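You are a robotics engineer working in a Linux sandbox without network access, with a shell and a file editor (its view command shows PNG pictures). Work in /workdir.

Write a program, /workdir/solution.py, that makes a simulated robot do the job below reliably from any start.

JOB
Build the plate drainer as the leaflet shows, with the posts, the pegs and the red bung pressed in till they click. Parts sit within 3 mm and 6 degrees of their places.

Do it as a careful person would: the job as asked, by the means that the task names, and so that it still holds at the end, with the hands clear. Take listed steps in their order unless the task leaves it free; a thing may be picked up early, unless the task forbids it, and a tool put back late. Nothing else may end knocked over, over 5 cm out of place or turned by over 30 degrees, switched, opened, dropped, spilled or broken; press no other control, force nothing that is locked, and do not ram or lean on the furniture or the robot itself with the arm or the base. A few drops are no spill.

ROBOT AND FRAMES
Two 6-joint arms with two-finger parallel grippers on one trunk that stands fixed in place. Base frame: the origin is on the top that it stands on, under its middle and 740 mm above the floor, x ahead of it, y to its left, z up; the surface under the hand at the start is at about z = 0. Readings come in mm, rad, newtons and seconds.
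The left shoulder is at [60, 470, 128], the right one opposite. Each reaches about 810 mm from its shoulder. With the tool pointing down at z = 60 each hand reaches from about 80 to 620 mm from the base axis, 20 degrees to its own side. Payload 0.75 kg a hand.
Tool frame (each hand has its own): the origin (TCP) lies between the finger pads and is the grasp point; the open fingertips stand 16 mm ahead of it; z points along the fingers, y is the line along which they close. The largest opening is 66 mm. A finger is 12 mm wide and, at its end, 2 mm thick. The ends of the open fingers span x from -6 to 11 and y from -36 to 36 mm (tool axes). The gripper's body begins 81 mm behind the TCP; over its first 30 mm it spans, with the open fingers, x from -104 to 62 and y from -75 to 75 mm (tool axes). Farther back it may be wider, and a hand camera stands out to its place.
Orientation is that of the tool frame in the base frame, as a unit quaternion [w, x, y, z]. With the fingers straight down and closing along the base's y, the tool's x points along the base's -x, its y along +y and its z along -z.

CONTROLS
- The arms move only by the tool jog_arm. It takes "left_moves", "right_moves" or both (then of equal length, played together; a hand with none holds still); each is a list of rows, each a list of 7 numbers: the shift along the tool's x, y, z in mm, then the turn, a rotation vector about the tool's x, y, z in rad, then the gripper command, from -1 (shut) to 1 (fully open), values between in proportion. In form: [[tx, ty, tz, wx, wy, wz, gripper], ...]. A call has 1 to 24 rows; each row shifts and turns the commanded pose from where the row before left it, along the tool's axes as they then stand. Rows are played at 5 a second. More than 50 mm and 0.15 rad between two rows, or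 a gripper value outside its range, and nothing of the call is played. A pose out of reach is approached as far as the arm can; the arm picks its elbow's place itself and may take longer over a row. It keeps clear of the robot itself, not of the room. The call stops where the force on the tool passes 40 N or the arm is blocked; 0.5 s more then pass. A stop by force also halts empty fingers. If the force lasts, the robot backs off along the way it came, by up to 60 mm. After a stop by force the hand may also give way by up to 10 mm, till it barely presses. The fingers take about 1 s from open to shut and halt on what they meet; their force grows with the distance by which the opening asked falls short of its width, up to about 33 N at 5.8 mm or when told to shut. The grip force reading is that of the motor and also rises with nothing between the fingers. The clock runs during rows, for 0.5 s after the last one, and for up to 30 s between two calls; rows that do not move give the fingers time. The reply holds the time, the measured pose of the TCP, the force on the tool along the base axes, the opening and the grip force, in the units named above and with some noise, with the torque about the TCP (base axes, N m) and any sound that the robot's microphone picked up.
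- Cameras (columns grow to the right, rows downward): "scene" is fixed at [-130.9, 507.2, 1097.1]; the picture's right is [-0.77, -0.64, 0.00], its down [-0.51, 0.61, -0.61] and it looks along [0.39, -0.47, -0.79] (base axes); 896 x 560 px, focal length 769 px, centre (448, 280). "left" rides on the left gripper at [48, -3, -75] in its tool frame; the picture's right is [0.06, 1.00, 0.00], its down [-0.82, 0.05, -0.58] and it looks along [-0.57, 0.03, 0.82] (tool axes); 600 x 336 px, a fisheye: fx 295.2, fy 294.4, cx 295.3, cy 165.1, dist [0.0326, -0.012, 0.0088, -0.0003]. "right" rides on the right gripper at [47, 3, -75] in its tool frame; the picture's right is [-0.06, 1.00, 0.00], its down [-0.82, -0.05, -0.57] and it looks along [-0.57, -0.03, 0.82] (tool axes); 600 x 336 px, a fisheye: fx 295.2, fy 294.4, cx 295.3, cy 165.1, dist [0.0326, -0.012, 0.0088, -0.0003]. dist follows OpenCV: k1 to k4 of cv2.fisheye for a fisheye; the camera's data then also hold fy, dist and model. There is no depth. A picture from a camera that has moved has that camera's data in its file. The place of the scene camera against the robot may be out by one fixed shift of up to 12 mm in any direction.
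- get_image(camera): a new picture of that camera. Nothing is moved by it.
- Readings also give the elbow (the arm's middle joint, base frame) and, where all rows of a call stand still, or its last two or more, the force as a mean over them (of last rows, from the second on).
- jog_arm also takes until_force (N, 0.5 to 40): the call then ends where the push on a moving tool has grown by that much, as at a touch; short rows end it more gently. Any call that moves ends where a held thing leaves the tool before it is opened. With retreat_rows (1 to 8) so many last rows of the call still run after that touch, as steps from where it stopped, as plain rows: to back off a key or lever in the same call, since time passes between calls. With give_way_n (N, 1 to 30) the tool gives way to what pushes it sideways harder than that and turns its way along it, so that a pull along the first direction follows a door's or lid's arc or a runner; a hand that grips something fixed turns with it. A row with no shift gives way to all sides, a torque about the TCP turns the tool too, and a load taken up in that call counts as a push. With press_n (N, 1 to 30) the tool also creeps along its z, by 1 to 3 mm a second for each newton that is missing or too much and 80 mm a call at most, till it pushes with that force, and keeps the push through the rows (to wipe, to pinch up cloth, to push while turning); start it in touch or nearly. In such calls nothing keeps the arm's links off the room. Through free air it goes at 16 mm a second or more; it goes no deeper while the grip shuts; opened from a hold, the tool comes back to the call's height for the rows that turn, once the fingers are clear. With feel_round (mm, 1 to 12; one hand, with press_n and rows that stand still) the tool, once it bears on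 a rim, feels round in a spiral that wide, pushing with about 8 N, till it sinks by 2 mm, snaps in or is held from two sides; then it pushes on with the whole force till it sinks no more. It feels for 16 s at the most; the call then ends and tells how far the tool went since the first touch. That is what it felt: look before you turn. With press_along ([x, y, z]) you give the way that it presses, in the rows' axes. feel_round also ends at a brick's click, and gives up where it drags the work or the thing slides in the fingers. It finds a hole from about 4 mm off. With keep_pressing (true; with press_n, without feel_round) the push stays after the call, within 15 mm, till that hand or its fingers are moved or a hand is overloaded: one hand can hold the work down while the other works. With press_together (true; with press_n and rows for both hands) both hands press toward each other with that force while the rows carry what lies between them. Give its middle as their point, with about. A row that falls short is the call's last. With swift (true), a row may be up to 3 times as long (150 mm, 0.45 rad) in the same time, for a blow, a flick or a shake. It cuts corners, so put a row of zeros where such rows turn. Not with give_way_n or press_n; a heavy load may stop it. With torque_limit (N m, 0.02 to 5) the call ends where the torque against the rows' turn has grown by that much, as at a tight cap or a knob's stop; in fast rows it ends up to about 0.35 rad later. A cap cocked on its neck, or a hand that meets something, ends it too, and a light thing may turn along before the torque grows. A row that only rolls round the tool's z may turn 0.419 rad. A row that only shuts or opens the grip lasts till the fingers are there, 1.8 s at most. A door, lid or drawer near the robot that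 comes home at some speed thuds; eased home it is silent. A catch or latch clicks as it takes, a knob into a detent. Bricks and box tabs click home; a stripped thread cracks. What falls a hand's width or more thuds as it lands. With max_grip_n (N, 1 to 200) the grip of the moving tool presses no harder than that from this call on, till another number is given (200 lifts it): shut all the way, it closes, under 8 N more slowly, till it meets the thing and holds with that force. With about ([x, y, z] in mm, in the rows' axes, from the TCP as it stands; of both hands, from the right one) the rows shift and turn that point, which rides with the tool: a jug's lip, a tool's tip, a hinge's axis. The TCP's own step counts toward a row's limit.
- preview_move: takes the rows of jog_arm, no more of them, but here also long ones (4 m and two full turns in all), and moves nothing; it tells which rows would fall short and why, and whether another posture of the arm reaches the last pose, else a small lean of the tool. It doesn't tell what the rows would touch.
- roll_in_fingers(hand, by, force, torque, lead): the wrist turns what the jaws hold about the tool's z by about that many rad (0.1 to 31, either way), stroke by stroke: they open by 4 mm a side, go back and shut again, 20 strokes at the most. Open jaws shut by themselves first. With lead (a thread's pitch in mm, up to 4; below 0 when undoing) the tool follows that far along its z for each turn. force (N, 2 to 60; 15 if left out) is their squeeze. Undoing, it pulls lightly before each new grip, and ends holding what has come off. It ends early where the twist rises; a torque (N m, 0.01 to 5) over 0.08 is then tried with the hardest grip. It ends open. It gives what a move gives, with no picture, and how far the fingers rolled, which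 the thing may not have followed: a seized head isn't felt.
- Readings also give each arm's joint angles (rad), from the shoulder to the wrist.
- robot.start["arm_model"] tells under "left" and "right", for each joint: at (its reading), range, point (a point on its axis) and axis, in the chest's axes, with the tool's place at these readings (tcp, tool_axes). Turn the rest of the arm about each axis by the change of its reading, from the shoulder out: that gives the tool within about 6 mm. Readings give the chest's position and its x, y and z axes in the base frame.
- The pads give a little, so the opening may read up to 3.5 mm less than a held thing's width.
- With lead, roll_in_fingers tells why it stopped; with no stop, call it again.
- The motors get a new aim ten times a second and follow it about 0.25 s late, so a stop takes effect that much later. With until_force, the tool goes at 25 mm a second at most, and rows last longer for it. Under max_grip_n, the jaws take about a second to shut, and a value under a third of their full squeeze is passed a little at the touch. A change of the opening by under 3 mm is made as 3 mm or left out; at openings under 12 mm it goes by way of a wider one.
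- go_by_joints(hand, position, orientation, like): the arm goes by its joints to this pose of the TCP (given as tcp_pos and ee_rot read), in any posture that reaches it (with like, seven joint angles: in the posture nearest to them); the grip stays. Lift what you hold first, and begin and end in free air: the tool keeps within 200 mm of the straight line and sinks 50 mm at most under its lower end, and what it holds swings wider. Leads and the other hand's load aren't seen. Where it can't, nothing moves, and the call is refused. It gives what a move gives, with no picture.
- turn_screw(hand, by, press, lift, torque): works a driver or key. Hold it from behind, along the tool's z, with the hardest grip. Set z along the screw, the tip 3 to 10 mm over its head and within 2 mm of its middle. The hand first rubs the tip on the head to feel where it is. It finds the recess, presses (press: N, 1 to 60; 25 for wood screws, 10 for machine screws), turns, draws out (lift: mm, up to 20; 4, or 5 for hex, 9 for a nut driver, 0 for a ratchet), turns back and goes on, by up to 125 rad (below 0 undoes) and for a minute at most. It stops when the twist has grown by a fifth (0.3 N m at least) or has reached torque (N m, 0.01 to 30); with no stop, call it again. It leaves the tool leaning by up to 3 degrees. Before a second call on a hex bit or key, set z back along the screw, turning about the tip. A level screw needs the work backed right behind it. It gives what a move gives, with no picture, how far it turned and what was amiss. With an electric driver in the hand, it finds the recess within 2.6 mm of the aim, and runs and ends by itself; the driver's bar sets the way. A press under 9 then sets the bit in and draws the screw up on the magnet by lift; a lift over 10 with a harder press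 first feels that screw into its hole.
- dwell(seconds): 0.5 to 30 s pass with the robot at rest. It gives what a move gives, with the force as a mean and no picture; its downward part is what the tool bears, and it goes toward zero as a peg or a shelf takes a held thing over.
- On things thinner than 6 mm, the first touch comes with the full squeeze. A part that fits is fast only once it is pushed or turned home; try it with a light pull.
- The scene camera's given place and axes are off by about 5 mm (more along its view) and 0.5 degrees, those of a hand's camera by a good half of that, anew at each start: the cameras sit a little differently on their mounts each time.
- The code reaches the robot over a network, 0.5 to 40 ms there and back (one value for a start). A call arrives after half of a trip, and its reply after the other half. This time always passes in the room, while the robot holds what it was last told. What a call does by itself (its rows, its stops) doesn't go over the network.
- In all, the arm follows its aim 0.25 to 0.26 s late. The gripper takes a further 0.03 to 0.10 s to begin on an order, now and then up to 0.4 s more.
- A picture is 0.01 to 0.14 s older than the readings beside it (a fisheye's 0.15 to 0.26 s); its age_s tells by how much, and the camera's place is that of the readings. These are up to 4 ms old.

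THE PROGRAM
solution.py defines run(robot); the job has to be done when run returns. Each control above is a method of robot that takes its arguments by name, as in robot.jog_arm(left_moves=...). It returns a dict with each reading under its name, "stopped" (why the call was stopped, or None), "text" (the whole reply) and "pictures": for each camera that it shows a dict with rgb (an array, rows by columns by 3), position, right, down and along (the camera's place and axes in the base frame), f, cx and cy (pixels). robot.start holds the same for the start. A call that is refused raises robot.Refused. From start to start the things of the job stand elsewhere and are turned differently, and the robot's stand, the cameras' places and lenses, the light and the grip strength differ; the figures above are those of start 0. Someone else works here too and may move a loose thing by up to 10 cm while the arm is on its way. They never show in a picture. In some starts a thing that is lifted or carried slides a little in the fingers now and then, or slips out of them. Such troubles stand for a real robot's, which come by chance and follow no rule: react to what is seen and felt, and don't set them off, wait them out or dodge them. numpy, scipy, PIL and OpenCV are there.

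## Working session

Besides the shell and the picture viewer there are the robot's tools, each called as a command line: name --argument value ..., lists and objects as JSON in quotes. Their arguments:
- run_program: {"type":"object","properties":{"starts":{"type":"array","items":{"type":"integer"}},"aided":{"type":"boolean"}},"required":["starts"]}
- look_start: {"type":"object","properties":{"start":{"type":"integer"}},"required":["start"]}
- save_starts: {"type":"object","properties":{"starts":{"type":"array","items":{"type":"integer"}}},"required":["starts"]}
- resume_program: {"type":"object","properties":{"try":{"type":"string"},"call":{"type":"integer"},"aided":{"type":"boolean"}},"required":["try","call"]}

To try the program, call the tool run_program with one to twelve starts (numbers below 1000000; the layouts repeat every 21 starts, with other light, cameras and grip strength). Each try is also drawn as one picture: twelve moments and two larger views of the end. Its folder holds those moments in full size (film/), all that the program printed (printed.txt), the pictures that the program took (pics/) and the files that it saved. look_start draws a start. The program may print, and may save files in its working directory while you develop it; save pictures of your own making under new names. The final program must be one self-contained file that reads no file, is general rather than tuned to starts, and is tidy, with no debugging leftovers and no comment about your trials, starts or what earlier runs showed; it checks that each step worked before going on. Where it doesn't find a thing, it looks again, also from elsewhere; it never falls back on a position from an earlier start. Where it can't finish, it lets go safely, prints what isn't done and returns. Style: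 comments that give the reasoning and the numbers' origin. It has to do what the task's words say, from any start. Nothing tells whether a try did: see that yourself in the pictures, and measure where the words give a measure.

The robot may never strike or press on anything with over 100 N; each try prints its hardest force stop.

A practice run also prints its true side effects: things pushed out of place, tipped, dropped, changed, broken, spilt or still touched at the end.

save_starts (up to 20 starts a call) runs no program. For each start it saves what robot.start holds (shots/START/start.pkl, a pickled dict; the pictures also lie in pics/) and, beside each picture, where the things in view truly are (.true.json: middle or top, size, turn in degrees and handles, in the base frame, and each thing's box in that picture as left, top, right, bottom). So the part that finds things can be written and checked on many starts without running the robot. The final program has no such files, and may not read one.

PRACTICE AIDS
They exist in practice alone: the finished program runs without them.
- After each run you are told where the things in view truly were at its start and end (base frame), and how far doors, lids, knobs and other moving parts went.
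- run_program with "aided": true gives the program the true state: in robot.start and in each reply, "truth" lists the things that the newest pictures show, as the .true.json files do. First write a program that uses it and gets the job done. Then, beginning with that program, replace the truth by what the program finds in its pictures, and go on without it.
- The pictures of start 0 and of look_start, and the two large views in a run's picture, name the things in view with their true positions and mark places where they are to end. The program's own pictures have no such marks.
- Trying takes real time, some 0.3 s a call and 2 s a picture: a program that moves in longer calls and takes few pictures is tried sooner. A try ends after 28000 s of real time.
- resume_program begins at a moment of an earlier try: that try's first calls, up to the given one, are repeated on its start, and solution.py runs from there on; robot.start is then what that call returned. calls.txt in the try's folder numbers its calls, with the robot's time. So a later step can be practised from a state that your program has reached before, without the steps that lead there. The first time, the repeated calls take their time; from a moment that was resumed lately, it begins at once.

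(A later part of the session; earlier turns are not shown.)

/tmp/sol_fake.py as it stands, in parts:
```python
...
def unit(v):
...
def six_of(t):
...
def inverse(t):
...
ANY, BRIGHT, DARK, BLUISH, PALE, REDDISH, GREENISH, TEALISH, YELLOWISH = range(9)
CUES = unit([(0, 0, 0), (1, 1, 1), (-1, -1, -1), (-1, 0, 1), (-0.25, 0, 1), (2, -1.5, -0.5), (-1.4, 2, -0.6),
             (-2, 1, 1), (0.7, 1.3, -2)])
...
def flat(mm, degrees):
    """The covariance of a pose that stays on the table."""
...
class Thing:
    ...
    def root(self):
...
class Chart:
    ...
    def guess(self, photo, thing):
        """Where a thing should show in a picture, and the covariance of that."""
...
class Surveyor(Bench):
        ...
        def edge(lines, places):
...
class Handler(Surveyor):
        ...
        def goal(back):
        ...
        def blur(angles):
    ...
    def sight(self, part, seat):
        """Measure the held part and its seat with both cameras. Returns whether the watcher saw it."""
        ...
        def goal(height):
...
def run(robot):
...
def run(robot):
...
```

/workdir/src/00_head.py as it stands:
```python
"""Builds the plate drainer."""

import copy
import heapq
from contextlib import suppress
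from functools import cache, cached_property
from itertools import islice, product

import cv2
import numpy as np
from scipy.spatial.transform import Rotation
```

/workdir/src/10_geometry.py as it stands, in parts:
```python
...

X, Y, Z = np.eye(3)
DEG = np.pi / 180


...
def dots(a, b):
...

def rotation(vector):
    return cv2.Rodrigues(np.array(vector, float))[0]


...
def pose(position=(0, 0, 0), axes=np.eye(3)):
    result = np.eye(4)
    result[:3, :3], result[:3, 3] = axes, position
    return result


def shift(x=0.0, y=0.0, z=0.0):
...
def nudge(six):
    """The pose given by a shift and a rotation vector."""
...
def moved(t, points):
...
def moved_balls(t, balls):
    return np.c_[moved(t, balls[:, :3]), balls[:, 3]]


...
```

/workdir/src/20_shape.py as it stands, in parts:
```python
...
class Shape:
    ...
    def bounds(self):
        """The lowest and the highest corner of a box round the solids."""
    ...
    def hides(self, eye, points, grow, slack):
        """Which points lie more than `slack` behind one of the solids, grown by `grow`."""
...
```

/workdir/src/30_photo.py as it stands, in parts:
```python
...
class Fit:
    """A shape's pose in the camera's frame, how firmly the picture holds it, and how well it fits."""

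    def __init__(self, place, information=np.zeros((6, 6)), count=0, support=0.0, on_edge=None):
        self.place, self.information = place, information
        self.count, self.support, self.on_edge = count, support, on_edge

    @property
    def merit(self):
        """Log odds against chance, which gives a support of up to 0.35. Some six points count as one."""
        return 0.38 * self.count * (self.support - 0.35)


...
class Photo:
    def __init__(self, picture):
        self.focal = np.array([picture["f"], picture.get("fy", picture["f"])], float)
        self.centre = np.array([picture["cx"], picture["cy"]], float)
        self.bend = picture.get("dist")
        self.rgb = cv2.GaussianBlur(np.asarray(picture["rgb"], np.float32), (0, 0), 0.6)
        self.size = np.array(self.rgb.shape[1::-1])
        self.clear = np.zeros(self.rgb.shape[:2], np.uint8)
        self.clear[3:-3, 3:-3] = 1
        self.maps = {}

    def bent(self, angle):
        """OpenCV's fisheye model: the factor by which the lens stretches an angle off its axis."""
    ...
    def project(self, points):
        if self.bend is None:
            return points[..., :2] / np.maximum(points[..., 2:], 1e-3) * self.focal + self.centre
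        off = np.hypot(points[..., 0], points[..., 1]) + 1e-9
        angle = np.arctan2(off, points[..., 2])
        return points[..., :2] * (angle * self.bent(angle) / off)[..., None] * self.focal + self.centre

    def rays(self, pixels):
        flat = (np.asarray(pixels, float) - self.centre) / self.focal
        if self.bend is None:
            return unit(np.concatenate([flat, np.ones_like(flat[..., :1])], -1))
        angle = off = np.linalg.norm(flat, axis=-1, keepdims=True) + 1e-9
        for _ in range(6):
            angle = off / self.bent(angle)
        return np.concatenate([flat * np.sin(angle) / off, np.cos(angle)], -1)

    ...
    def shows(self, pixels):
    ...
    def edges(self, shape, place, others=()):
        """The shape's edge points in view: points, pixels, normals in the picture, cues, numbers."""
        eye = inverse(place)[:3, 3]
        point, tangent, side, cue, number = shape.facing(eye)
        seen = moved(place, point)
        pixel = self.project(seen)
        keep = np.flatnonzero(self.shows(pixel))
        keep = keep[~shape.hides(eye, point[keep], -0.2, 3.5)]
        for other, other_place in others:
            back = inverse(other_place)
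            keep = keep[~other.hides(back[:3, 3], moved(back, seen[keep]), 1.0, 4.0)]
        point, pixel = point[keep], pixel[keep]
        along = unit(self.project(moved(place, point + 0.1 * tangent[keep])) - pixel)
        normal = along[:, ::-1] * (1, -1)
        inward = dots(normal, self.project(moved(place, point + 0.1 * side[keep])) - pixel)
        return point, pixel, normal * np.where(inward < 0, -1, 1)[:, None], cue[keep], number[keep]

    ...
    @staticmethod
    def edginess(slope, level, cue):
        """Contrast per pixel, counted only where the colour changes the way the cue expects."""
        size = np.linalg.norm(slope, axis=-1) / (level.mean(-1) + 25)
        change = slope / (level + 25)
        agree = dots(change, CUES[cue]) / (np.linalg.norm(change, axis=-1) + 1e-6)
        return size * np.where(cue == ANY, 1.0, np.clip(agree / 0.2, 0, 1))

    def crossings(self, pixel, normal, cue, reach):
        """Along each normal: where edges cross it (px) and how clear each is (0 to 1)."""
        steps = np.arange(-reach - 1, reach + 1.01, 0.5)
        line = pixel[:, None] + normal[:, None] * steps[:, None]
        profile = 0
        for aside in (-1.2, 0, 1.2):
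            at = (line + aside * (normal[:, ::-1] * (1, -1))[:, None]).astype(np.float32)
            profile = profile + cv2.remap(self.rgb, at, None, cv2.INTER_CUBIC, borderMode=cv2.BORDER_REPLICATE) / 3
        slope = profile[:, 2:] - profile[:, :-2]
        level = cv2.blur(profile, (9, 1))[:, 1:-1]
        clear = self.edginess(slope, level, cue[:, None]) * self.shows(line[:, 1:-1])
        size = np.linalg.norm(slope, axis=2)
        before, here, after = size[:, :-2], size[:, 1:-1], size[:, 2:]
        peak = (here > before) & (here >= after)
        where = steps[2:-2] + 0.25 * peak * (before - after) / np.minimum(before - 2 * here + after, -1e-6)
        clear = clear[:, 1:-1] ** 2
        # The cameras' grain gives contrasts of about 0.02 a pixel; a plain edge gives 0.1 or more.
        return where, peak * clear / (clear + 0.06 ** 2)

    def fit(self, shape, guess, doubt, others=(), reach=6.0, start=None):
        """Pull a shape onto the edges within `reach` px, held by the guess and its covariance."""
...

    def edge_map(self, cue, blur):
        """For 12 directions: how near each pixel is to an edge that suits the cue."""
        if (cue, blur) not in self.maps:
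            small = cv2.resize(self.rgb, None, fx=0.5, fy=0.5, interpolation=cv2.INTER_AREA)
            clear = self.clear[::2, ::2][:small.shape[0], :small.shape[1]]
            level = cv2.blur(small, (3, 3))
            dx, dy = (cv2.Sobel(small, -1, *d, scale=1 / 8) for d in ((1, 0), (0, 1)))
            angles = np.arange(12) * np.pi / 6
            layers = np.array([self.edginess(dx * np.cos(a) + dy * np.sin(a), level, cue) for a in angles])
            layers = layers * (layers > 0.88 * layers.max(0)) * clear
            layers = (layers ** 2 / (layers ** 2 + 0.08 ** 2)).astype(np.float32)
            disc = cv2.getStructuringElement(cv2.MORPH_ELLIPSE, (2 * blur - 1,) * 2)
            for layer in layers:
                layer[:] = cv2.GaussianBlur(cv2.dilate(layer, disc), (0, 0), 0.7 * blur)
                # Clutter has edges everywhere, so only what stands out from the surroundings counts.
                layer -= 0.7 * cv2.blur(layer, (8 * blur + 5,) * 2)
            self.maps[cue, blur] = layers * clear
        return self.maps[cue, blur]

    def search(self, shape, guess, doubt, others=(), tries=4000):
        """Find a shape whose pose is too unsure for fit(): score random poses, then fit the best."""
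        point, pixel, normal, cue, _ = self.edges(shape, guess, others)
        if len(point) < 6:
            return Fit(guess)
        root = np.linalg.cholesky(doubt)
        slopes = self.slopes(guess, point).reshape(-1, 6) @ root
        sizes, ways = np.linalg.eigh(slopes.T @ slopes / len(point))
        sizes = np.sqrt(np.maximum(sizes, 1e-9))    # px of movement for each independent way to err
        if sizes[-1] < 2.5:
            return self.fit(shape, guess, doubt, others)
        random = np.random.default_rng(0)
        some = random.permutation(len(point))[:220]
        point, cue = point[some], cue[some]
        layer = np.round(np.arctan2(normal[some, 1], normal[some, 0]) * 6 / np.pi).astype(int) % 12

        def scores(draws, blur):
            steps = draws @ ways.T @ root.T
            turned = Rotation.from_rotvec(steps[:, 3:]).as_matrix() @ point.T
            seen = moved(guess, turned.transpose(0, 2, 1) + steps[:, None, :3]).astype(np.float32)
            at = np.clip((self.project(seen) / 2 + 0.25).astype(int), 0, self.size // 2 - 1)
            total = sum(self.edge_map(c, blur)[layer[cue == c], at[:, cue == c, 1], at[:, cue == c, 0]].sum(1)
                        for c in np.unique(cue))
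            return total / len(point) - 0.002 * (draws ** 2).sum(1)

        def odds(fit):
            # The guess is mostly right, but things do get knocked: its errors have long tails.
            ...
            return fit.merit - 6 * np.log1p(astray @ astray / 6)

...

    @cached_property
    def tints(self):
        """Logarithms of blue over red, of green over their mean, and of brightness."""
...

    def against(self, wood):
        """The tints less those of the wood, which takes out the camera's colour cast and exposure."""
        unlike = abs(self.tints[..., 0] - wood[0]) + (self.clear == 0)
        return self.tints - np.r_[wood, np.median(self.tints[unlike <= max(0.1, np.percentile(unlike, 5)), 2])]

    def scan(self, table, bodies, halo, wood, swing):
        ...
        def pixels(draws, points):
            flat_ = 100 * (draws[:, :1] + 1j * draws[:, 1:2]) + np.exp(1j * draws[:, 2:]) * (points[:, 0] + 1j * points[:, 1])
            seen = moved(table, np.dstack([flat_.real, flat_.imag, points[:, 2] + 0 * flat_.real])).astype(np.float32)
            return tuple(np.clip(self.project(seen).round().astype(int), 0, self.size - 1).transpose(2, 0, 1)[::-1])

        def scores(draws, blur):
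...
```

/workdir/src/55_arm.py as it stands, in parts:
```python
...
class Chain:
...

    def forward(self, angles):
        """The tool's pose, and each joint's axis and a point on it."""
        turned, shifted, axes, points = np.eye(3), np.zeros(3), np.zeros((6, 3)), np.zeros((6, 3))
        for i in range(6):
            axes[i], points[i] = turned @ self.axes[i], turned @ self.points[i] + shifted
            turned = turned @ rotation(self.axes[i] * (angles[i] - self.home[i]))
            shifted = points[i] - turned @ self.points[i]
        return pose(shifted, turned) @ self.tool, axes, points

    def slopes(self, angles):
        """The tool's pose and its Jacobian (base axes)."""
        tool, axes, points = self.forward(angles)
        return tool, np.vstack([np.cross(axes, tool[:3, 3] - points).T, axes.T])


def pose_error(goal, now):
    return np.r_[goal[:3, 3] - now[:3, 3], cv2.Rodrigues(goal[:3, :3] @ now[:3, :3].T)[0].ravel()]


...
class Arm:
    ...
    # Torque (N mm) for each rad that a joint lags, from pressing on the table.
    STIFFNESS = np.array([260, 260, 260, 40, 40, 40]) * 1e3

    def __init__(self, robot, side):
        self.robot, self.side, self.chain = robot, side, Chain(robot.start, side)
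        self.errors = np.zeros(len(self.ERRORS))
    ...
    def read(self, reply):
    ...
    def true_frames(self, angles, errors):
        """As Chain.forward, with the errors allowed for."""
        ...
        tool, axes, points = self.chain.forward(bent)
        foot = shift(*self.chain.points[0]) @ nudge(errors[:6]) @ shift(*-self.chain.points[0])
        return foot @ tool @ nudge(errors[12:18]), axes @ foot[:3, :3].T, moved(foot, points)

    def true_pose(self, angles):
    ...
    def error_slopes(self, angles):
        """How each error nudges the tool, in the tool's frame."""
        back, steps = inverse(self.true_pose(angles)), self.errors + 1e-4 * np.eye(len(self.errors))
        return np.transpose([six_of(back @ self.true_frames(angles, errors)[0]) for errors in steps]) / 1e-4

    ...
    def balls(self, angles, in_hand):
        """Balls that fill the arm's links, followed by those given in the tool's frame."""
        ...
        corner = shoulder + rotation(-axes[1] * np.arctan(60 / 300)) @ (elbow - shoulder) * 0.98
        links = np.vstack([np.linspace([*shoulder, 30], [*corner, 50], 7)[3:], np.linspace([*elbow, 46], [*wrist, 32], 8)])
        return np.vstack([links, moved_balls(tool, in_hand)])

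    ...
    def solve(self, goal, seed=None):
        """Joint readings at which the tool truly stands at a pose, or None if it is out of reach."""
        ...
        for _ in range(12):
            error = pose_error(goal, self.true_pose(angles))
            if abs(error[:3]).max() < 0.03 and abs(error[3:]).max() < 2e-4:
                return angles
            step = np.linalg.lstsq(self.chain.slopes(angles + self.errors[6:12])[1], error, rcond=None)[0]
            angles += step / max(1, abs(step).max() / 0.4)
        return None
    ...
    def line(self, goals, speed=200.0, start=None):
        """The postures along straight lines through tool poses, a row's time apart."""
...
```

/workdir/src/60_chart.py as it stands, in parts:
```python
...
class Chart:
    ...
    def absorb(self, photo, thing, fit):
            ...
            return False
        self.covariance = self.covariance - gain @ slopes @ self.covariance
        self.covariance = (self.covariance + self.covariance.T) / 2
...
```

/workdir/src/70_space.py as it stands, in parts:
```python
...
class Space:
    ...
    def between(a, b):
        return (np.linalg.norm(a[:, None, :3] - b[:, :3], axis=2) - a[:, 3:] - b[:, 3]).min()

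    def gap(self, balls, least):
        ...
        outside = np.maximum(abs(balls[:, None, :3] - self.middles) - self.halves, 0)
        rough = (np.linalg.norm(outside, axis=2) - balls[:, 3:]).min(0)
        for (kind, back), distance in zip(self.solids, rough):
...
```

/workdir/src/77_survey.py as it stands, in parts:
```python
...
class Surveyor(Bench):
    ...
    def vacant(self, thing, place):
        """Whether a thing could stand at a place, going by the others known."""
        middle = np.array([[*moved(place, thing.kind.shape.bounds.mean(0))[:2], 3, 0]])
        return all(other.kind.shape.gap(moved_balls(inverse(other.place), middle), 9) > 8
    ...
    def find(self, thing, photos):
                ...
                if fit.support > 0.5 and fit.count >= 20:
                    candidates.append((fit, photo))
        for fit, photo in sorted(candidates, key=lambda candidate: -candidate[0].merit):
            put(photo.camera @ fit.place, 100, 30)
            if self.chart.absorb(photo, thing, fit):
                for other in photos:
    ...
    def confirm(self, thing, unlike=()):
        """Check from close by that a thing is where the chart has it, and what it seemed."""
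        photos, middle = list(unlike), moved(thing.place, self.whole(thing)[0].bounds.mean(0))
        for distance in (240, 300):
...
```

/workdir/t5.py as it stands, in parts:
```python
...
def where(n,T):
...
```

```bash
cd /workdir; python3 st.py runs/013*; grep -n "install" runs/013_start69/trace.txt | grep '>' | cut -c1-70; sed -n '/install divider/,/install post/p' runs/013_start69/trace.txt | cut -c1-150 | head -120
```

```text
63  t=28.4 cpu=99
64  t=29.2 cpu=152
65 B^!?^!?^!?^!?^!?^! t=252.9 cpu=207
66 B^!?^. h^.. h h h h h^... g g^... C^...!^. D^^. p p p p L^X!?^. L^!?!?!?^!?!?! t=2175.7 cpu=564
67 B h h h h^... h h g^.. g C D^^. p p p p L L^v.^. S S^X!?^v.^. t=1549.0 cpu=414
68  t=27.9 cpu=56
69 B h^.......!. h h h h^^. h^^. g g C^.. D^^.......!.... p p p p L L S S^v.^. t=1807.2 cpu=455
70 B h h h h h h g g C^.!^. D^^.... p p p p L L S S^v.^. t=1503.0 cpu=395
165:> install bung #61 t=108.4 cpu=166
193:> install hoop #88 t=171.9 cpu=175
400:> install hoop #246 t=412.5 cpu=206
445:> install hoop #282 t=475.2 cpu=216
490:> install hoop #318 t=537.2 cpu=225
535:> install hoop #355 t=598.4 cpu=235
586:> install hoop #406 t=699.5 cpu=249
637:> install peg #455 t=782.6 cpu=261
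668:> install peg #484 t=838.9 cpu=272
700:> install caddy #514 t=893.6 cpu=282
762:> install divider #563 t=965.8 cpu=294
1142:> install post #794 t=1276.8 cpu=344
1174:> install post #825 t=1338.6 cpu=356
1209:> install post #858 t=1400.6 cpu=368
1241:> install post #888 t=1453.8 cpu=377
1273:> install long rail #918 t=1505.6 cpu=385
1316:> install long rail #954 t=1568.1 cpu=401
1361:> install short rail #991 t=1638.1 cpu=420
1408:> install short rail #1030 t=1704.3 cpu=431
> install divider #563 t=965.8 cpu=294
> pick left divider grasp[5]  #563 t=965.8 cpu=296
> reach_for left divider grasp[5]  #564 t=973.7 cpu=296
   [567] l stand n=142 s=0.79 [ 0.  -0.4  0. ] [-0.   0.   0.1] 
   [567] l divider n=55 s=0.75 [ 0.1  0.1 -0. ] [-0.  -0.1 -0.1] 
< reach_for [ 0.43 -0.38 -0.12  0.   -0.   -0.  ]
> pick right divider grasp[2]  #575 t=997.6 cpu=298
> reach_for right divider grasp[2]  #575 t=997.6 cpu=298
   [577] r divider n=46 s=0.68 [0.3 0.  0.1] [ 0.2 -0.1  0.4] 
< reach_for [ 0.5  -0.91  0.59  0.01 -0.   -0.  ]
> fit divider divider #588 t=1018.5 cpu=300
> watch divider  #589 t=1025.5 cpu=300
< watch [ 1.4   0.87  0.8  -1.    0.82  1.14]
   [591] l base n=0 s=0.00 [0. 0. 0.] [0. 0. 0.] REJECTED
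   [592] r base n=250 s=0.77 [ 0.6 -0.3  0. ] [-0. -0.  0.] 
   [591] l caddy n=153 s=0.69 [-0.9  0.  -0.4] [0.1 0.1 0. ] 
   [592] r caddy n=82 s=0.82 [ 0.1 -0.1  0.1] [-0. -0. -0.] 
   [591] l divider n=67 s=0.80 [ 0.9 -2.1  0.2] [-1.8  0.   0.3] 
   [592] r divider n=30 s=0.74 [-0.1 -0.1  0. ] [-0.1 -0.1 -0.1] 
   [594] l base n=0 s=0.00 [0. 0. 0.] [0. 0. 0.] REJECTED
   [595] r base n=247 s=0.76 [-0.2  0.1 -0. ] [-0.   0.   0.1] 
   [594] l caddy n=142 s=0.71 [-0.3 -0.3 -0.3] [-0.   0.1 -0. ] 
   [595] r caddy n=87 s=0.85 [-0.   0.1  0. ] [ 0.  -0.  -0.1] 
   [594] l divider n=67 s=0.72 [ 0.8 -0.4  0. ] [-0.1 -0.2  0. ] 
   [595] r divider n=30 s=0.65 [-0.  -0.1  0.1] [-0.  -0.  -0.1] 
> lower divider  82 -1.5 #596 t=1038.5 cpu=305
    596 [ 0.2  0.1 10.   0.3  0.1  9.9] F [6.8 6.8 2.8] gap 2.9 lag [ -3 -15   8   1  -4  -3] 
    597 [-0.7 -0.7  6.4 -0.4 -0.7  6.4] F [6.8 6.  1.9] gap 2.9 lag [ -3 -15   4   4  -3   5] 
    598 [0.3 0.2 4.2 0.2 0.2 4. ] F [8.2 8.3 2.7] gap 2.9 lag [ -3 -13   2   2   2  -4] 
    599 [-0.7  0.8  1.4 -0.8  0.8  1.3] F [0.3 0.  2.7] gap 2.9 lag [-3  8  8  0 -5 -3] 
    600 [ 0.5  0.4 -2.3  0.5  0.4 -2.4] F [-0.1  1.3  2.5] gap 2.9 lag [ 0  6  8 -3 -3 -1] 
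    601 [ 0.8 -0.3 -4.4  0.8 -0.3 -4.4] F [3.  2.8 9.4] gap 2.9 lag [ 3  6 10  0 -6  3] 
< lower 77.62616580570817
> press right 12 76.92616580570817 #602 t=1048.3 cpu=305
    602 [ 0.6 -0.1 -0.2 -0.  -0.2  0.1] F [ 3.2  2.9 14.6] gap 2.9 lag [ 2 11 10  6 -5  3] 
    603 [-0.  -1.4  0.3 -0.7 -0.2  0.2] F [2.5 1.9 0.4] gap 2.9 lag [-1 -7 -3  1  3  3] 
> shows_in divider divider 4 #604 t=1051.1 cpu=305
   [604] l base n=0 s=0.00 [0. 0. 0.] [0. 0. 0.] REJECTED
   [605] r base n=221 s=0.80 [ 0.  -0.2  0. ] [-0.  0.  0.] 
   [604] l caddy n=109 s=0.69 [ 0.7 -0.3  0.1] [ 0.   0.  -0.1] 
   [605] r caddy n=80 s=0.82 [0.5 0.2 0.1] [ 0. -0. -0.] 
   [604] l divider n=73 s=0.83 [ 0.1 -0.1 -0.1] [-0.1  0.   0.1] 
   [605] r divider n=30 s=0.75 [-0.2  0.1  0.1] [0.1 0.1 0. ] 
< shows_in False
   [607] l base n=0 s=0.00 [0. 0. 0.] [0. 0. 0.] REJECTED
   [608] r base n=243 s=0.74 [-0.1  0.3  0. ] [-0.  0. -0.] 
   [607] l caddy n=153 s=0.68 [ 0.6 -0.4  0. ] [ 0.   0.  -0.1] 
   [608] r caddy n=80 s=0.83 [0.5 0.3 0.1] [ 0. -0. -0.] 
   [607] l divider n=72 s=0.81 [ 0.2 -0.1 -0.1] [-0.   0.   0.1] 
   [608] r divider n=30 s=0.73 [ 0.  -0.1  0. ] [-0.  -0.  -0.1] 
   [610] l base n=0 s=0.00 [0. 0. 0.] [0. 0. 0.] REJECTED
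   [611] r base n=243 s=0.78 [-0.2  0.   0. ] [-0. -0. -0.] 
   [610] l caddy n=144 s=0.70 [ 0.2 -0.2 -0.1] [-0.  0. -0.] 
   [611] r caddy n=87 s=0.84 [0.3 0.2 0.1] [ 0.  -0.  -0.1] 
   [610] l divider n=66 s=0.80 [0.5 0.1 0.1] [ 0.  -0.1  0. ] 
   [611] r divider n=30 s=0.73 [-0.1 -0.1  0. ] [ 0.   0.  -0.1] 
> lower divider  82 -1.5 #612 t=1058.2 cpu=310
    612 [ 0.6 -0.2  6.7  0.5 -0.2  6.6] F [2.2 2.1 2.8] gap 2.9 lag [1 1 5 0 0 2] 
    613 [-0.2 -1.   6.7 -0.4 -1.   6.8] F [ 5.8  4.6 -2.1] gap 2.9 lag [  4 -18   7  -3  -5   3] 
    614 [ 0.6 -0.8  6.9  0.3 -0.8  6.9] F [6.9 5.2 2. ] gap 2.9 lag [  4 -16  12  -1 -10   1] 
    615 [0.8 0.2 4.9 0.7 0.2 4.9] F [6.2 5.1 2.6] gap 2.9 lag [  2 -17  12   0  -7  -1] 
    616 [-0.4 -0.3  1.4 -0.5 -0.3  1.4] F [8.  5.3 2.4] gap 2.9 lag [  2 -17   2   1  -1  -4] 
    617 [-0.7 -0.2 -0.1 -0.5 -0.2 -0.1] F [6.1 4.6 0.7] gap 2.9 lag [  1 -16   4   2  -3  -1] 
    618 [ 0.4  1.5 -1.5  0.7  1.5 -1.9] F [6.1 5.6 2.9] gap 2.9 lag [ -1 -15  10  -2  -2   8] 
    619 [ 0.7  0.4 -4.4  0.6  0.4 -4.6] F [7.7 6.9 5.9] gap 2.9 lag [ -3 -13   7   0  -3  -2] 
    620 [ 1.6  0.5 -4.4  1.6  0.5 -4.6] F [-0.2  0.4 15.6] gap 2.9 lag [ -3  18  15   6 -10   2] 
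< lower 77.51983922443243
> press right 12 76.81983922443243 #621 t=1070.9 cpu=310
    621 [-0.2 -0.8  0.  -0.3  0.1  0.2] F [1.8 2.5 3.3] gap 2.9 lag [ -3 -10  -6  -9   8   6] 
> shows_in divider divider 4 #622 t=1072.2 cpu=310
   [622] l base n=0 s=0.00 [0. 0. 0.] [0. 0. 0.] REJECTED
   [623] r base n=226 s=0.79 [-0.2  0.1  0.1] [-0.  0. -0.] 
   [622] l caddy n=114 s=0.71 [-0.5  0.2 -0.1] [-0.  0. -0.] 
   [623] r caddy n=82 s=0.81 [-0.3  0.1  0.2] [ 0.   0.  -0.1] 
   [622] l divider n=73 s=0.84 [-0.4 -0.2 -0.2] [-0.2  0.2  0. ] 
   [623] r divider n=30 s=0.76 [-0.2  0.1  0.1] [0.1 0.1 0. ] 
< shows_in False
> watch divider  #625 t=1076.0 cpu=311
< watch [ 1.25  0.52  1.15 -0.31  0.64  0.34]
   [626] l base n=21 s=0.89 [0.  0.3 0.1] [ 0. -0.  0.] 
   [627] r base n=235 s=0.78 [ 0.4 -0.1  0.1] [-0. -0. -0.] 
   [626] l caddy n=157 s=0.64 [ 0.6 -0.1  0.2] [-0. -0. -0.] 
   [627] r caddy n=82 s=0.71 [ 0.4 -0.2  0. ] [-0. -0. -0.] 
   [626] l divider n=119 s=0.84 [ 0.   0.1 -0.1] [-0.1  0.1 -0.1] 
   [627] r divider n=30 s=0.71 [ 0.  -0.2  0. ] [-0. -0. -0.] 
   [629] l base n=22 s=0.88 [-0.2  0.2  0. ] [0. 0. 0.] 
   [630] r base n=242 s=0.74 [-0.4 -0.1  0.1] [-0.   0.  -0.1] 
   [629] l caddy n=155 s=0.65 [ 0.6 -0.1  0.2] [-0. -0.  0.] 
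   [630] r caddy n=86 s=0.76 [-0.2 -0.1  0.1] [-0.   0.  -0.1] 
   [629] l divider n=119 s=0.84 [-0.  -0.7  0. ] [-0.2  0.  -0. ] 
   [630] r divider n=30 s=0.70 [-0.  -0.1  0. ] [ 0.  -0.  -0.1] 
> lower divider  82 -1.5 #631 t=1080.6 cpu=313
    631 [0.4 0.1 8.6 0.3 0.1 8.7] F [6.3 5.1 2.6] gap 2.9 lag [ -2 -16   4   3   0  -1] 
    632 [0.3 0.1 6.7 0.3 0.1 6.7] F [6.4 5.2 2.4] gap 2.9 lag [ -2 -16   6   3  -2  -3] 
    633 [0.3 0.2 4.9 0.4 0.2 4.9] F [6.9 3.9 1.7] gap 2.9 lag [ -2 -16   6   3  -2   2] 
    634 [ 0.2 -0.3  0.5  0.2 -0.3  0.5] F [5.6 5.1 2.7] gap 2.9 lag [ -2 -16   7   4  -4   2] 
    635 [ 0.  -0.3 -1.8  0.1 -0.3 -1.8] F [5.7 5.3 2.3] gap 2.9 lag [ -2 -16   8   4  -6   3] 
    636 [-0.1 -0.8 -4.6  0.  -0.8 -4.6] F [7.2 6.2 6.3] gap 2.9 lag [ -1 -15   8   4  -7   4] 
    637 [ 2.6  1.2 -4.7  2.7  1.2 -5.2] F [ 1.1  1.6 20.7] gap 2.9 lag [-1 18 15  5 -4  5] 
< lower 77.051092854182
> press right 12 76.351092854182 #638 t=1090.8 cpu=313
    638 [ 0.5 -1.5  0.2 -0.3 -0.1 -0.1] F [2.2 2.8 1.1] gap 2.9 lag [  0 -18 -10 -14  14   2] 
> shows_in divider divider 4 #639 t=1092.2 cpu=313
   [639] l base n=23 s=0.85 [-0.   0.2  0. ] [ 0. -0.  0.] 
   [640] r base n=213 s=0.79 [ 0.2 -0.4  0. ] [-0. -0.  0.] 
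   [639] l caddy n=144 s=0.65 [0.6 0.2 0.2] [ 0. -0.  0.] 
   [640] r caddy n=85 s=0.76 [0.1 0.2 0. ] [ 0. -0. -0.] 
   [639] l divider n=117 s=0.84 [-0.6 -1.3  0.1] [-1.   0.4 -0.1] 
   [640] r divider n=30 s=0.81 [-0.1  0.1  0.1] [0.1 0.1 0.1] 
< shows_in False
   [642] l base n=22 s=0.78 [-0.2  0.2  0. ] [ 0. -0.  0.] 
   [643] r base n=227 s=0.77 [-0.2 -0.4  0. ] [-0.  0. -0.] 
   [642] l caddy n=154 s=0.62 [-0.1  0.2  0.1] [ 0. -0.  0.] 
   [643] r caddy n=84 s=0.73 [-0.3 -0.1  0. ] [-0.  0. -0.] 
   [642] l divider n=119 s=0.85 [0.3 0.  0.1] [ 0.2 -0.1 -0.1] 
   [643] r divider n=30 s=0.78 [-0.1  0.   0.1] [0.1 0.1 0.1] 
   [645] l base n=21 s=0.84 [-0.2  0.1  0. ] [0. 0. 0.] 
   [646] r base n=228 s=0.78 [-0.1 -0.1  0.1] [-0.   0.  -0.1] 
   [645] l caddy n=152 s=0.65 [0.1 0.  0.1] [ 0. -0.  0.] 
   [646] r caddy n=89 s=0.72 [-0.2  0.1  0.1] [0. 0. 0.] 
```

```bash
cd /workdir; cp -r src old/src_013; cat > /tmp/p1.py <<'EOF'
import re
def sub(f,a,b,n=1):
    s=open('/workdir/src/'+f).read();assert s.count(a)>=1,(f,a);assert n==0 or s.count(a)==n,(f,a,s.count(a));open('/workdir/src/'+f,'w').write(s.replace(a,b))
EOF
cp /tmp/p1.py ed.py
cat > /tmp/e.py <<'EOF'
from ed import sub
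sub('00_head.py','from scipy.spatial.transform import Rotation\n','from scipy.spatial.distance import cdist\nfrom scipy.spatial.transform import Rotation\n')
sub('10_geometry.py','''def rotation(vector):''','''def cross(a, b):
    """As np.cross, which is slow on small arrays."""
    return a[..., [1, 2, 0]] * b[..., [2, 0, 1]] - a[..., [2, 0, 1]] * b[..., [1, 2, 0]]


def rotation(vector):''')
sub('10_geometry.py','''X, Y, Z = np.eye(3)
''','''X, Y, Z = np.eye(3)
IDENTITY = np.eye(4)
''')
sub('10_geometry.py','''    result = np.eye(4)
    result[:3, :3], result[:3, 3] = axes''','''    result = IDENTITY.copy()
    result[:3, :3], result[:3, 3] = axes''')
sub('10_geometry.py','''    return np.c_[moved(t, balls[:, :3]), balls[:, 3]]''','''    return np.concatenate([moved(t, balls[:, :3]), balls[:, 3:]], 1)''')
sub('55_arm.py','''
    def forward(self, angles):
        """The tool's pose, and each joint's axis and a point on it."""
        turned, shifted, axes, points = np.eye(3), np.zeros(3), np.zeros((6, 3)), np.zeros((6, 3))
        for i in range(6):
            axes[i], points[i] = turned @ self.axes[i], turned @ self.points[i] + shifted
            turned = turned @ rotation(self.axes[i] * (angles[i] - self.home[i]))
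            shifted = points[i] - turned @ self.points[i]
        return pose(shifted, turned) @ self.tool, axes, points

    def slopes(self, angles):
        """The tool's pose and its Jacobian (base axes)."""
        tool, axes, points = self.forward(angles)
        return tool, np.vstack([np.cross(axes, tool[:3, 3] - points).T, axes.T])
''','''        self.twists = np.zeros((6, 4, 4))
        self.twists[:, :3, :3], self.twists[:, :3, 3] = cross(np.eye(3), self.axes[:, None]), cross(self.points, self.axes)
        self.squares = self.twists @ self.twists

    def forward(self, angles):
        """The tool's pose, and each joint's axis and a point on it, by Rodrigues' formula."""
        turn = (angles - self.home)[:, None, None]
        links = IDENTITY + np.sin(turn) * self.twists + (1 - np.cos(turn)) * self.squares
        for i in range(1, 6):
            links[i] = links[i - 1] @ links[i]
        turned = links[:, :3, :3]
        return links[5] @ self.tool, dots(turned, self.axes[:, None]), dots(turned, self.points[:, None]) + links[:, :3, 3]

    def slopes(self, angles):
        """The tool's pose and its Jacobian."""
        tool, axes, points = self.forward(angles)
        return tool, jacobian(tool, axes, points)


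def jacobian(tool, axes, points):
    """How each joint shifts and turns the tool, in base axes."""
    return np.concatenate([cross(axes, tool[:3, 3] - points), axes], 1).T
''')
sub('55_arm.py','''    return np.r_[goal[:3, 3] - now[:3, 3], cv2.Rodrigues(goal[:3, :3] @ now[:3, :3].T)[0].ravel()]''',
'''    return np.concatenate([goal[:3, 3] - now[:3, 3], cv2.Rodrigues(goal[:3, :3] @ now[:3, :3].T)[0].ravel()])''')
sub('55_arm.py','''        foot = shift(*self.chain.points[0]) @ nudge(errors[:6]) @ shift(*-self.chain.points[0])
''','''        foot = nudge(errors[:6])
        foot[:3, 3] += self.chain.points[0] - foot[:3, :3] @ self.chain.points[0]
''')
sub('55_arm.py','''        links = np.vstack([np.linspace([*shoulder, 30], [*corner, 50], 7)[3:], np.linspace([*elbow, 46], [*wrist, 32], 8)])
        return np.vstack([links, moved_balls(tool, in_hand)])''','''        links = self.LINKS @ [[*shoulder, 30], [*corner, 50], [*elbow, 46], [*wrist, 32]]
        return np.concatenate([links, moved_balls(tool, in_hand)])''')
sub('55_arm.py','''    STIFFNESS = np.array([260, 260, 260, 40, 40, 40]) * 1e3
''','''    STIFFNESS = np.array([260, 260, 260, 40, 40, 40]) * 1e3
    # Rows of balls along the upper arm's outer half and along the forearm, as shares of their ends.
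    LINKS = np.vstack([np.linspace((0.5, 0.5, 0, 0), (0, 1, 0, 0), 4), np.linspace((0, 0, 1, 0), (0, 0, 0, 1), 8)])
''')
sub('55_arm.py','''            error = pose_error(goal, self.true_pose(angles))
            if abs(error[:3]).max() < 0.03 and abs(error[3:]).max() < 2e-4:
                return angles
            step = np.linalg.lstsq(self.chain.slopes(angles + self.errors[6:12])[1], error, rcond=None)[0]
''','''            frames = self.true_frames(angles, self.errors)
            error = pose_error(goal, frames[0])
            if abs(error[:3]).max() < 0.1 and abs(error[3:]).max() < 5e-4:
                return angles
            step = np.linalg.solve(jacobian(*frames) + 1e-9 * np.eye(6), error)
''')
sub('70_space.py','''        return (np.linalg.norm(a[:, None, :3] - b[:, :3], axis=2) - a[:, 3:] - b[:, 3]).min()''',
'''        return (cdist(a[:, :3], b[:, :3]) - a[:, 3:] - b[:, 3]).min()''')
sub('70_space.py','''        rough = (np.linalg.norm(outside, axis=2) - balls[:, 3:]).min(0)''','''        rough = (np.sqrt(dots(outside, outside)) - balls[:, 3:]).min(0)''')
# edge maps
sub('30_photo.py','''        self.maps = {}
''','')
s=open('/workdir/src/30_photo.py').read()
a=s.index('    def edge_map(');b=s.index('    def search(')
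s=s[:a]+'''    def edge_layers(self, low, high, cue):
        """For a window of the picture at half size, and 12 directions: the edges that suit a cue."""
        window = np.s_[2 * low[1]:2 * high[1], 2 * low[0]:2 * high[0]]
        small = cv2.resize(self.rgb[window], None, fx=0.5, fy=0.5, interpolation=cv2.INTER_AREA)
        level = cv2.blur(small, (3, 3)) + 25
        dx, dy = (cv2.Sobel(small, -1, *d, scale=1 / 8) for d in ((1, 0), (0, 1)))
        angles = np.arange(6, dtype=np.float32)[:, None, None, None] * np.pi / 6
        size, agree = self.contrast(dx * np.cos(angles) + dy * np.sin(angles), level, CUES[cue].astype(np.float32))
        layers = np.concatenate([size * self.suits(agree, cue), size * self.suits(-agree, cue)])
        layers *= (layers > 0.88 * layers.max(0)) * self.clear[window][::2, ::2]
        return layers ** 2 / (layers ** 2 + 0.08 ** 2)

    @staticmethod
    def nearness(layer, blur):
        """How near each pixel is to an edge. Clutter has edges everywhere, so the local mean is taken off."""
        disc = cv2.getStructuringElement(cv2.MORPH_ELLIPSE, (2 * blur - 1,) * 2)
        layer = cv2.GaussianBlur(cv2.dilate(layer, disc), (0, 0), 0.7 * blur)
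        return layer - 0.7 * cv2.blur(layer, (8 * blur + 5,) * 2)

'''+s[b:]
open('/workdir/src/30_photo.py','w').write(s)
sub('30_photo.py','''    def edginess(slope, level, cue):
        """Contrast per pixel, counted only where the colour changes the way the cue expects."""
        size = np.linalg.norm(slope, axis=-1) / (level.mean(-1) + 25)
        change = slope / (level + 25)
        agree = dots(change, CUES[cue]) / (np.linalg.norm(change, axis=-1) + 1e-6)
        return size * np.where(cue == ANY, 1.0, np.clip(agree / 0.2, 0, 1))
''','''    def contrast(slope, level, weights):
        """Contrast per pixel, and the cosine between the change of colour and a cue's weights."""
        change = slope / level
        return np.sqrt(dots(slope, slope)) / level.mean(-1), dots(change, weights) / np.sqrt(dots(change, change) + 1e-12)

    @staticmethod
    def suits(agree, cue):
        """An edge counts only where the colour changes the way that its cue expects."""
        return np.clip(5 * agree + (cue == ANY), 0, 1)
''')
sub('30_photo.py','''        level = cv2.blur(profile, (9, 1))[:, 1:-1]
        clear = self.edginess(slope, level, cue[:, None]) * self.shows(line[:, 1:-1])
''','''        clear, agree = self.contrast(slope, cv2.blur(profile, (9, 1))[:, 1:-1] + 25, CUES[cue][:, None])
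        clear = clear * self.suits(agree, cue[:, None]) * self.shows(line[:, 1:-1])
''')
sub('30_photo.py','''
        def scores(draws, blur):
            steps = draws @ ways.T @ root.T
            turned = Rotation.from_rotvec(steps[:, 3:]).as_matrix() @ point.T
            seen = moved(guess, turned.transpose(0, 2, 1) + steps[:, None, :3]).astype(np.float32)
            at = np.clip((self.project(seen) / 2 + 0.25).astype(int), 0, self.size // 2 - 1)
            total = sum(self.edge_map(c, blur)[layer[cue == c], at[:, cue == c, 1], at[:, cue == c, 0]].sum(1)
                        for c in np.unique(cue))
            return total / len(point) - 0.002 * (draws ** 2).sum(1)
''','''        margin = 4 * np.linalg.norm(sizes) + 24
        low, high = np.clip([pixel.min(0) - margin, pixel.max(0) + margin], 0, self.size).astype(int) // 2
        layers = {c: self.edge_layers(low, high, c) for c in set(cue)}
        pairs, which = np.unique(np.c_[cue, layer], axis=0, return_inverse=True)
        clear = self.clear[::2, ::2][low[1]:high[1], low[0]:high[0]]
        maps = {blur: np.array([self.nearness(layers[c][i], blur) for c, i in pairs]) * clear for blur in (1, 2, 3)}

        def scores(draws, blur):
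            steps = draws @ ways.T @ root.T
            turns = guess[:3, :3] @ Rotation.from_rotvec(steps[:, 3:]).as_matrix()
            seen = turns.astype(np.float32) @ point.T.astype(np.float32) + moved(guess, steps[:, :3])[..., None].astype(np.float32)
            at = np.clip((self.project(seen.transpose(0, 2, 1)) / 2 + 0.25).astype(int) - low, 0, high - low - 1)
            return maps[blur][which.ravel(), at[..., 1], at[..., 0]].mean(1) - 0.002 * dots(draws, draws)
''')
sub('30_photo.py','some = random.permutation(len(point))[:220]','some = random.permutation(len(point))[:160]')
sub('30_photo.py','''    @cached_property
    def tints(self):''','''    @property
    def tints(self):''')
sub('30_photo.py','''        unlike = abs(self.tints[..., 0] - wood[0]) + (self.clear == 0)
        return self.tints - np.r_[wood, np.median(self.tints[unlike <= max(0.1, np.percentile(unlike, 5)), 2])]''',
'''        tints = self.tints
        unlike = abs(tints[..., 0] - wood[0]) + (self.clear == 0)
        return tints - np.r_[wood, np.median(tints[unlike <= max(0.1, np.percentile(unlike, 5)), 2])]''')
EOF
PYTHONPATH=/workdir python3 /tmp/e.py && cat > /tmp/prof.py <<'EOF'
import sys,cProfile,pstats,resource
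sys.argv=sys.argv[1:];f=sys.argv[0]
cProfile.run(compile(open(f).read(),f,'exec'),'/tmp/prof.out')
print('maxrss MB',resource.getrusage(0).ru_maxrss/1e3,'cpu',resource.getrusage(0).ru_utime+resource.getrusage(0).ru_stime)
pstats.Stats('/tmp/prof.out').sort_stats('cumtime').print_stats(32)
EOF
PYTHONPATH=/workdir python3 /tmp/prof.py t10.py runs/012_start22 | cut -c1-150; python3 -c "import numpy,cv2,scipy;print(numpy.__version__,cv2.__version__,scipy.__version__,cv2.getNumThreads())"; env | grep -i thread
```

```text
2.3.5 4.12.0 1.16.1 2Traceback (most recent call last):
  File "/tmp/prof.py", line 3, in <module>
    cProfile.run(compile(open(f).read(),f,'exec'),'/tmp/prof.out')
    ~~~~~~~~~~~~^^^^^^^^^^^^^^^^^^^^^^^^^^^^^^^^^^^^^^^^^^^^^^^^^^
    return _pyprofile._Utils(Profile).run(statement, filename, sort)
           ~~~~~~~~~~~~~~~~~~~~~~~~~~~~~~^^^^^^^^^^^^^^^^^^^^^^^^^^^
    prof.run(statement)
    ~~~~~~~~^^^^^^^^^^^
    return self.runctx(cmd, dict, dict)
           ~~~~~~~~~~~^^^^^^^^^^^^^^^^^
    exec(cmd, globals, locals)
    ~~~~^^^^^^^^^^^^^^^^^^^^^^
  File "t10.py", line 1, in <module>
    from dv import *
  File "/workdir/dv.py", line 3, in <module>
    for _f in sorted(glob.glob('/workdir/src/*.py')): exec(compile(open(_f).read(),_f,'exec'))
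                                                      ~~~~^^^^^^^^^^^^^^^^^^^^^^^^^^^^^^^^^^^^
  File "/workdir/src/00_head.py", line 9, in <module>
    import cv2
ModuleNotFoundError: No module named 'cv2'
```

```bash
cd /workdir; cp /tmp/prof.py prof.py; python3 prof.py t10.py runs/012_start22 | cut -c1-150 | grep -v '^$'
```

```text
22 61s base 6,-4,0 | room 742,-637,-0 | leaflet 545,466,-0 | leaflet 544,-228,-0
maxrss MB 206.956 cpu 64.778152
Fri Dec 25 16:39:26 2026    /tmp/prof.out
         4894118 function calls (4856905 primitive calls) in 61.590 seconds
   Ordered by: cumulative time
   List reduced from 2477 to 32 due to restriction <32>
   ncalls  tottime  percall  cumtime  percall filename:lineno(function)
    398/1    0.012    0.000   61.592   61.592 {built-in method builtins.exec}
        1    0.002    0.002   61.592   61.592 t10.py:1(<module>)
       11    0.005    0.000   58.678    5.334 /workdir/src/77_survey.py:62(find)
      217    0.028    0.000   40.420    0.186 /workdir/src/75_bench.py:89(measure)
      219    0.356    0.002   38.576    0.176 /workdir/src/30_photo.py:183(search)
      219    1.814    0.008   30.315    0.138 /workdir/src/30_photo.py:18(climb)
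      526    0.922    0.002   18.939    0.036 /workdir/src/30_photo.py:140(fit)
       11    0.006    0.001   18.076    1.643 /workdir/src/77_survey.py:40(sightings)
      110    0.306    0.003   17.785    0.162 /workdir/src/30_photo.py:234(scan)
13068/2860    0.015    0.000   17.368    0.006 {built-in method builtins.max}
      580    0.005    0.000   17.162    0.030 /workdir/src/30_photo.py:220(<genexpr>)
      515    1.544    0.003   13.858    0.027 /workdir/src/30_photo.py:260(scores)
      580    4.810    0.008   13.598    0.023 /workdir/src/30_photo.py:205(scores)
     1797    0.692    0.000   12.678    0.007 /workdir/src/30_photo.py:81(edges)
    14115    9.322    0.001   12.515    0.001 /workdir/src/30_photo.py:52(project)
     1070    1.494    0.001   12.010    0.011 /workdir/src/30_photo.py:255(pixels)
    28428    5.757    0.000    9.496    0.000 /workdir/src/20_shape.py:157(hides)
      109    0.003    0.000    6.019    0.055 /workdir/src/75_bench.py:93(see)
   173871    4.340    0.000    4.340    0.000 {method 'reduce' of 'numpy.ufunc' objects}
     1578    1.075    0.001    4.119    0.003 /workdir/src/30_photo.py:121(crossings)
    54324    3.348    0.000    3.378    0.000 /workdir/src/10_geometry.py:59(moved)
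    14835    3.256    0.000    3.256    0.000 /workdir/src/30_photo.py:47(bent)
      301    0.027    0.000    2.750    0.009 /workdir/src/60_chart.py:45(expect)
      301    0.044    0.000    2.542    0.008 /workdir/src/55_arm.py:114(error_slopes)
     7355    0.025    0.000    2.186    0.000 {method 'clip' of 'numpy.ndarray' objects}
     8447    0.041    0.000    2.178    0.000 /workdir/src/10_geometry.py:51(six_of)
      217    0.016    0.000    1.986    0.009 /workdir/src/60_chart.py:62(guess)
     8447    0.646    0.000    1.860    0.000 /workdir/src/10_geometry.py:28(rotation_vector)
```

```bash
cd /workdir; cat > e.py <<'EOF'
from ed import sub
sub('30_photo.py','''        self.focal = np.array([picture["f"], picture.get("fy", picture["f"])], float)
        self.centre = np.array([picture["cx"], picture["cy"]], float)
        self.bend = picture.get("dist")
''','''        self.focal = np.array([picture["f"], picture["fy"]], np.float32)
        self.centre = np.array([picture["cx"], picture["cy"]], np.float32)
        self.bend = np.array(picture["dist"], np.float32)
''')
sub('30_photo.py','''        if self.bend is None:
            return points[..., :2] / np.maximum(points[..., 2:], 1e-3) * self.focal + self.centre
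        off = np.hypot(points[..., 0], points[..., 1]) + 1e-9
        angle = np.arctan2(off, points[..., 2])
        return points[..., :2] * (angle * self.bent(angle) / off)[..., None] * self.focal + self.centre
''','''        off = np.sqrt(points[..., 0] ** 2 + points[..., 1] ** 2) + 1e-9
        angle = np.arctan2(off, points[..., 2])
        scale = angle * self.bent(angle) / off
        return np.stack([points[..., i] * scale * self.focal[i] + self.centre[i] for i in (0, 1)], -1)
''')
sub('30_photo.py','''        if self.bend is None:
            return unit(np.concatenate([flat, np.ones_like(flat[..., :1])], -1))
''','')
sub('30_photo.py','''        for other, other_place in others:
            back = inverse(other_place)
            keep = keep[~other.hides(back[:3, 3], moved(back, seen[keep]), 1.0, 4.0)]
''','''        sight = unit(seen)
        for other, other_place in others:
            middle = moved(other_place, other.middle)
            if len(keep) and middle @ middle - max(0, (sight[keep] @ middle).max()) ** 2 < other.radius ** 2:
                back = inverse(other_place)
                keep = keep[~other.hides(back[:3, 3], moved(back, seen[keep]), 1.0, 4.0)]
''')
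sub('20_shape.py','''    @cached_property
    def balls(self):''','''    @cached_property
    def middle(self):
        return self.bounds.mean(0)

    @cached_property
    def radius(self):
        return np.linalg.norm(self.bounds[1] - self.middle)

    @cached_property
    def balls(self):''')
import re,glob
for f in glob.glob('src/*.py'):
    s=open(f).read();t=s.replace('shape.bounds.mean(0)','shape.middle').replace('[0].bounds.mean(0)','[0].middle');open(f,'w').write(t)
sub('30_photo.py','''            flat_ = 100 * (draws[:, :1] + 1j * draws[:, 1:2]) + np.exp(1j * draws[:, 2:]) * (points[:, 0] + 1j * points[:, 1])
            seen = moved(table, np.dstack([flat_.real, flat_.imag, points[:, 2] + 0 * flat_.real])).astype(np.float32)
            return tuple(np.clip(self.project(seen).round().astype(int), 0, self.size - 1).transpose(2, 0, 1)[::-1])
''','''            turns = table[:3, :3] @ Rotation.from_rotvec(np.outer(draws[:, 2], Z)).as_matrix()
            return self.cells(turns, moved(table, draws * (100, 100, 0)), points, 1, (0, 0), self.size)
''')
sub('30_photo.py','''            seen = turns.astype(np.float32) @ point.T.astype(np.float32) + moved(guess, steps[:, :3])[..., None].astype(np.float32)
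            at = np.clip((self.project(seen.transpose(0, 2, 1)) / 2 + 0.25).astype(int) - low, 0, high - low - 1)
            return maps[blur][which.ravel(), at[..., 1], at[..., 0]].mean(1) - 0.002 * dots(draws, draws)
''','''            rows, columns = self.cells(turns, moved(guess, steps[:, :3]), point, 2, low, high)
            return maps[blur][which.ravel(), rows, columns].mean(1) - 0.002 * dots(draws, draws)
''')
sub('30_photo.py','''    def rays(self, pixels):''','''    def cells(self, turns, shifts, points, scale, low, high):
        """For many poses at once: the rows and columns of some points in a window of a scaled-down map."""
        seen = np.float32(turns.reshape(-1, 3)) @ np.float32(points.T) + np.float32(shifts.reshape(-1, 1))
        at = (self.project(seen.reshape(len(turns), 3, -1).transpose(0, 2, 1)) + 0.5) / scale
        return tuple(np.clip(at[..., i] - np.float32(low[i]), 0, int(high[i] - low[i] - 1)).astype(int) for i in (1, 0))

    def rays(self, pixels):''')
sub('77_survey.py','''                    candidates.append((fit, photo))
''','''                    candidates.append((fit, photo))
            if any(fit.support > 0.7 and fit.count >= 60 for fit, _ in candidates):
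                break
''')
sub('55_arm.py','''        return np.transpose([six_of(back @ self.true_frames(angles, errors)[0]) for errors in steps]) / 1e-4''',
'''        return np.transpose([pose_error(back @ self.true_frames(angles, errors)[0], IDENTITY) for errors in steps]) / 1e-4''')
sub('55_arm.py','''        back, steps = inverse(self.true_pose(angles)), self.errors + 1e-4 * np.eye(len(self.errors))''','''        back, steps = inverse(self.true_pose(angles)), self.errors + 1e-4 * np.eye(len(self.errors))''')
sub('00_head.py','''from scipy.spatial.transform import Rotation
''','''from scipy.spatial.transform import Rotation

cv2.setNumThreads(1)        # the pictures are small: more threads only add overhead
''')
EOF
python3 e.py; python3 prof.py t10.py runs/012_start22 | cut -c1-150 | grep -v '^$' | head -24; python3 -c "
import threadpoolctl;import numpy;print(threadpoolctl.threadpool_info())"
```

```text
22 25s base 7,-5,0 | room 743,-637,-0 | leaflet 546,466,-0 | leaflet 544,-228,-0
maxrss MB 181.096 cpu 44.792207
Fri Dec 25 16:40:31 2026    /tmp/prof.out
         2638276 function calls (2595096 primitive calls) in 25.491 seconds
   Ordered by: cumulative time
   List reduced from 2483 to 32 due to restriction <32>
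   ncalls  tottime  percall  cumtime  percall filename:lineno(function)
    398/1    0.011    0.000   25.494   25.494 {built-in method builtins.exec}
        1    0.002    0.002   25.494   25.494 t10.py:1(<module>)
       11    0.003    0.000   23.199    2.109 /workdir/src/77_survey.py:62(find)
      160    0.012    0.000   14.055    0.088 /workdir/src/75_bench.py:89(measure)
      162    0.185    0.001   13.317    0.082 /workdir/src/30_photo.py:189(search)
      165    1.374    0.008   11.204    0.068 /workdir/src/30_photo.py:18(climb)
       11    0.006    0.001    9.133    0.830 /workdir/src/77_survey.py:40(sightings)
      110    0.308    0.003    8.839    0.080 /workdir/src/30_photo.py:239(scan)
      310    0.473    0.002    6.552    0.021 /workdir/src/30_photo.py:146(fit)
     1380    1.626    0.001    5.964    0.004 /workdir/src/30_photo.py:58(cells)
24380/7296    0.015    0.000    5.397    0.001 {built-in method builtins.max}
      310    0.003    0.000    5.290    0.017 /workdir/src/30_photo.py:225(<genexpr>)
      515    1.202    0.002    5.027    0.010 /workdir/src/30_photo.py:264(scores)
      109    0.003    0.000    4.111    0.038 /workdir/src/75_bench.py:93(see)
      310    0.958    0.003    4.000    0.013 /workdir/src/30_photo.py:211(scores)
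     8922    2.289    0.000    3.767    0.000 /workdir/src/30_photo.py:52(project)
     1070    0.364    0.000    3.562    0.003 /workdir/src/30_photo.py:260(pixels)Traceback (most recent call last):
  File "<string>", line 2, in <module>
    import threadpoolctl;import numpy;print(threadpoolctl.threadpool_info())
    ^^^^^^^^^^^^^^^^^^^^
ModuleNotFoundError: No module named 'threadpoolctl'
```

```bash
cd /workdir; cat > e.py <<'EOF'
from ed import sub
sub('30_photo.py','''        seen = np.float32(turns.reshape(-1, 3)) @ np.float32(points.T) + np.float32(shifts.reshape(-1, 1))
        at = (self.project(seen.reshape(len(turns), 3, -1).transpose(0, 2, 1)) + 0.5) / scale
''','''        seen = np.float32(turns) @ np.float32(points.T, order="C") + np.float32(shifts[..., None])
        at = (self.project(seen.transpose(0, 2, 1)) + 0.5) / scale
'''.replace('np.float32(points.T, order="C")','np.float32(points).T'))
sub('60_chart.py','self.covariance - gain @ slopes @ self.covariance','self.covariance - np.einsum("ik,kj", gain, slopes @ self.covariance)')
EOF
python3 e.py; python3 prof.py t10.py runs/012_start22 | cut -c1-150 | grep -v '^$' | head -12; OPENBLAS_NUM_THREADS=1 python3 prof.py t10.py runs/012_start22 | cut -c1-150 | grep -v '^$' | head -3
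```

```text
22 25s base 7,-4,0 | room 743,-637,-0 | leaflet 546,466,-0 | leaflet 544,-228,-0
maxrss MB 180.912 cpu 25.956894
Fri Dec 25 16:41:14 2026    /tmp/prof.out
         2650220 function calls (2606860 primitive calls) in 25.716 seconds
   Ordered by: cumulative time
   List reduced from 2483 to 32 due to restriction <32>
   ncalls  tottime  percall  cumtime  percall filename:lineno(function)
    398/1    0.011    0.000   25.719   25.719 {built-in method builtins.exec}
        1    0.001    0.001   25.719   25.719 t10.py:1(<module>)
       11    0.003    0.000   23.564    2.142 /workdir/src/77_survey.py:62(find)
      161    0.011    0.000   14.033    0.087 /workdir/src/75_bench.py:89(measure)
      163    0.184    0.001   13.334    0.082 /workdir/src/30_photo.py:189(search)
22 25s base 7,-4,0 | room 743,-637,-0 | leaflet 546,466,-0 | leaflet 544,-228,-0
maxrss MB 181.036 cpu 26.338160000000002
Fri Dec 25 16:41:41 2026    /tmp/prof.out
```

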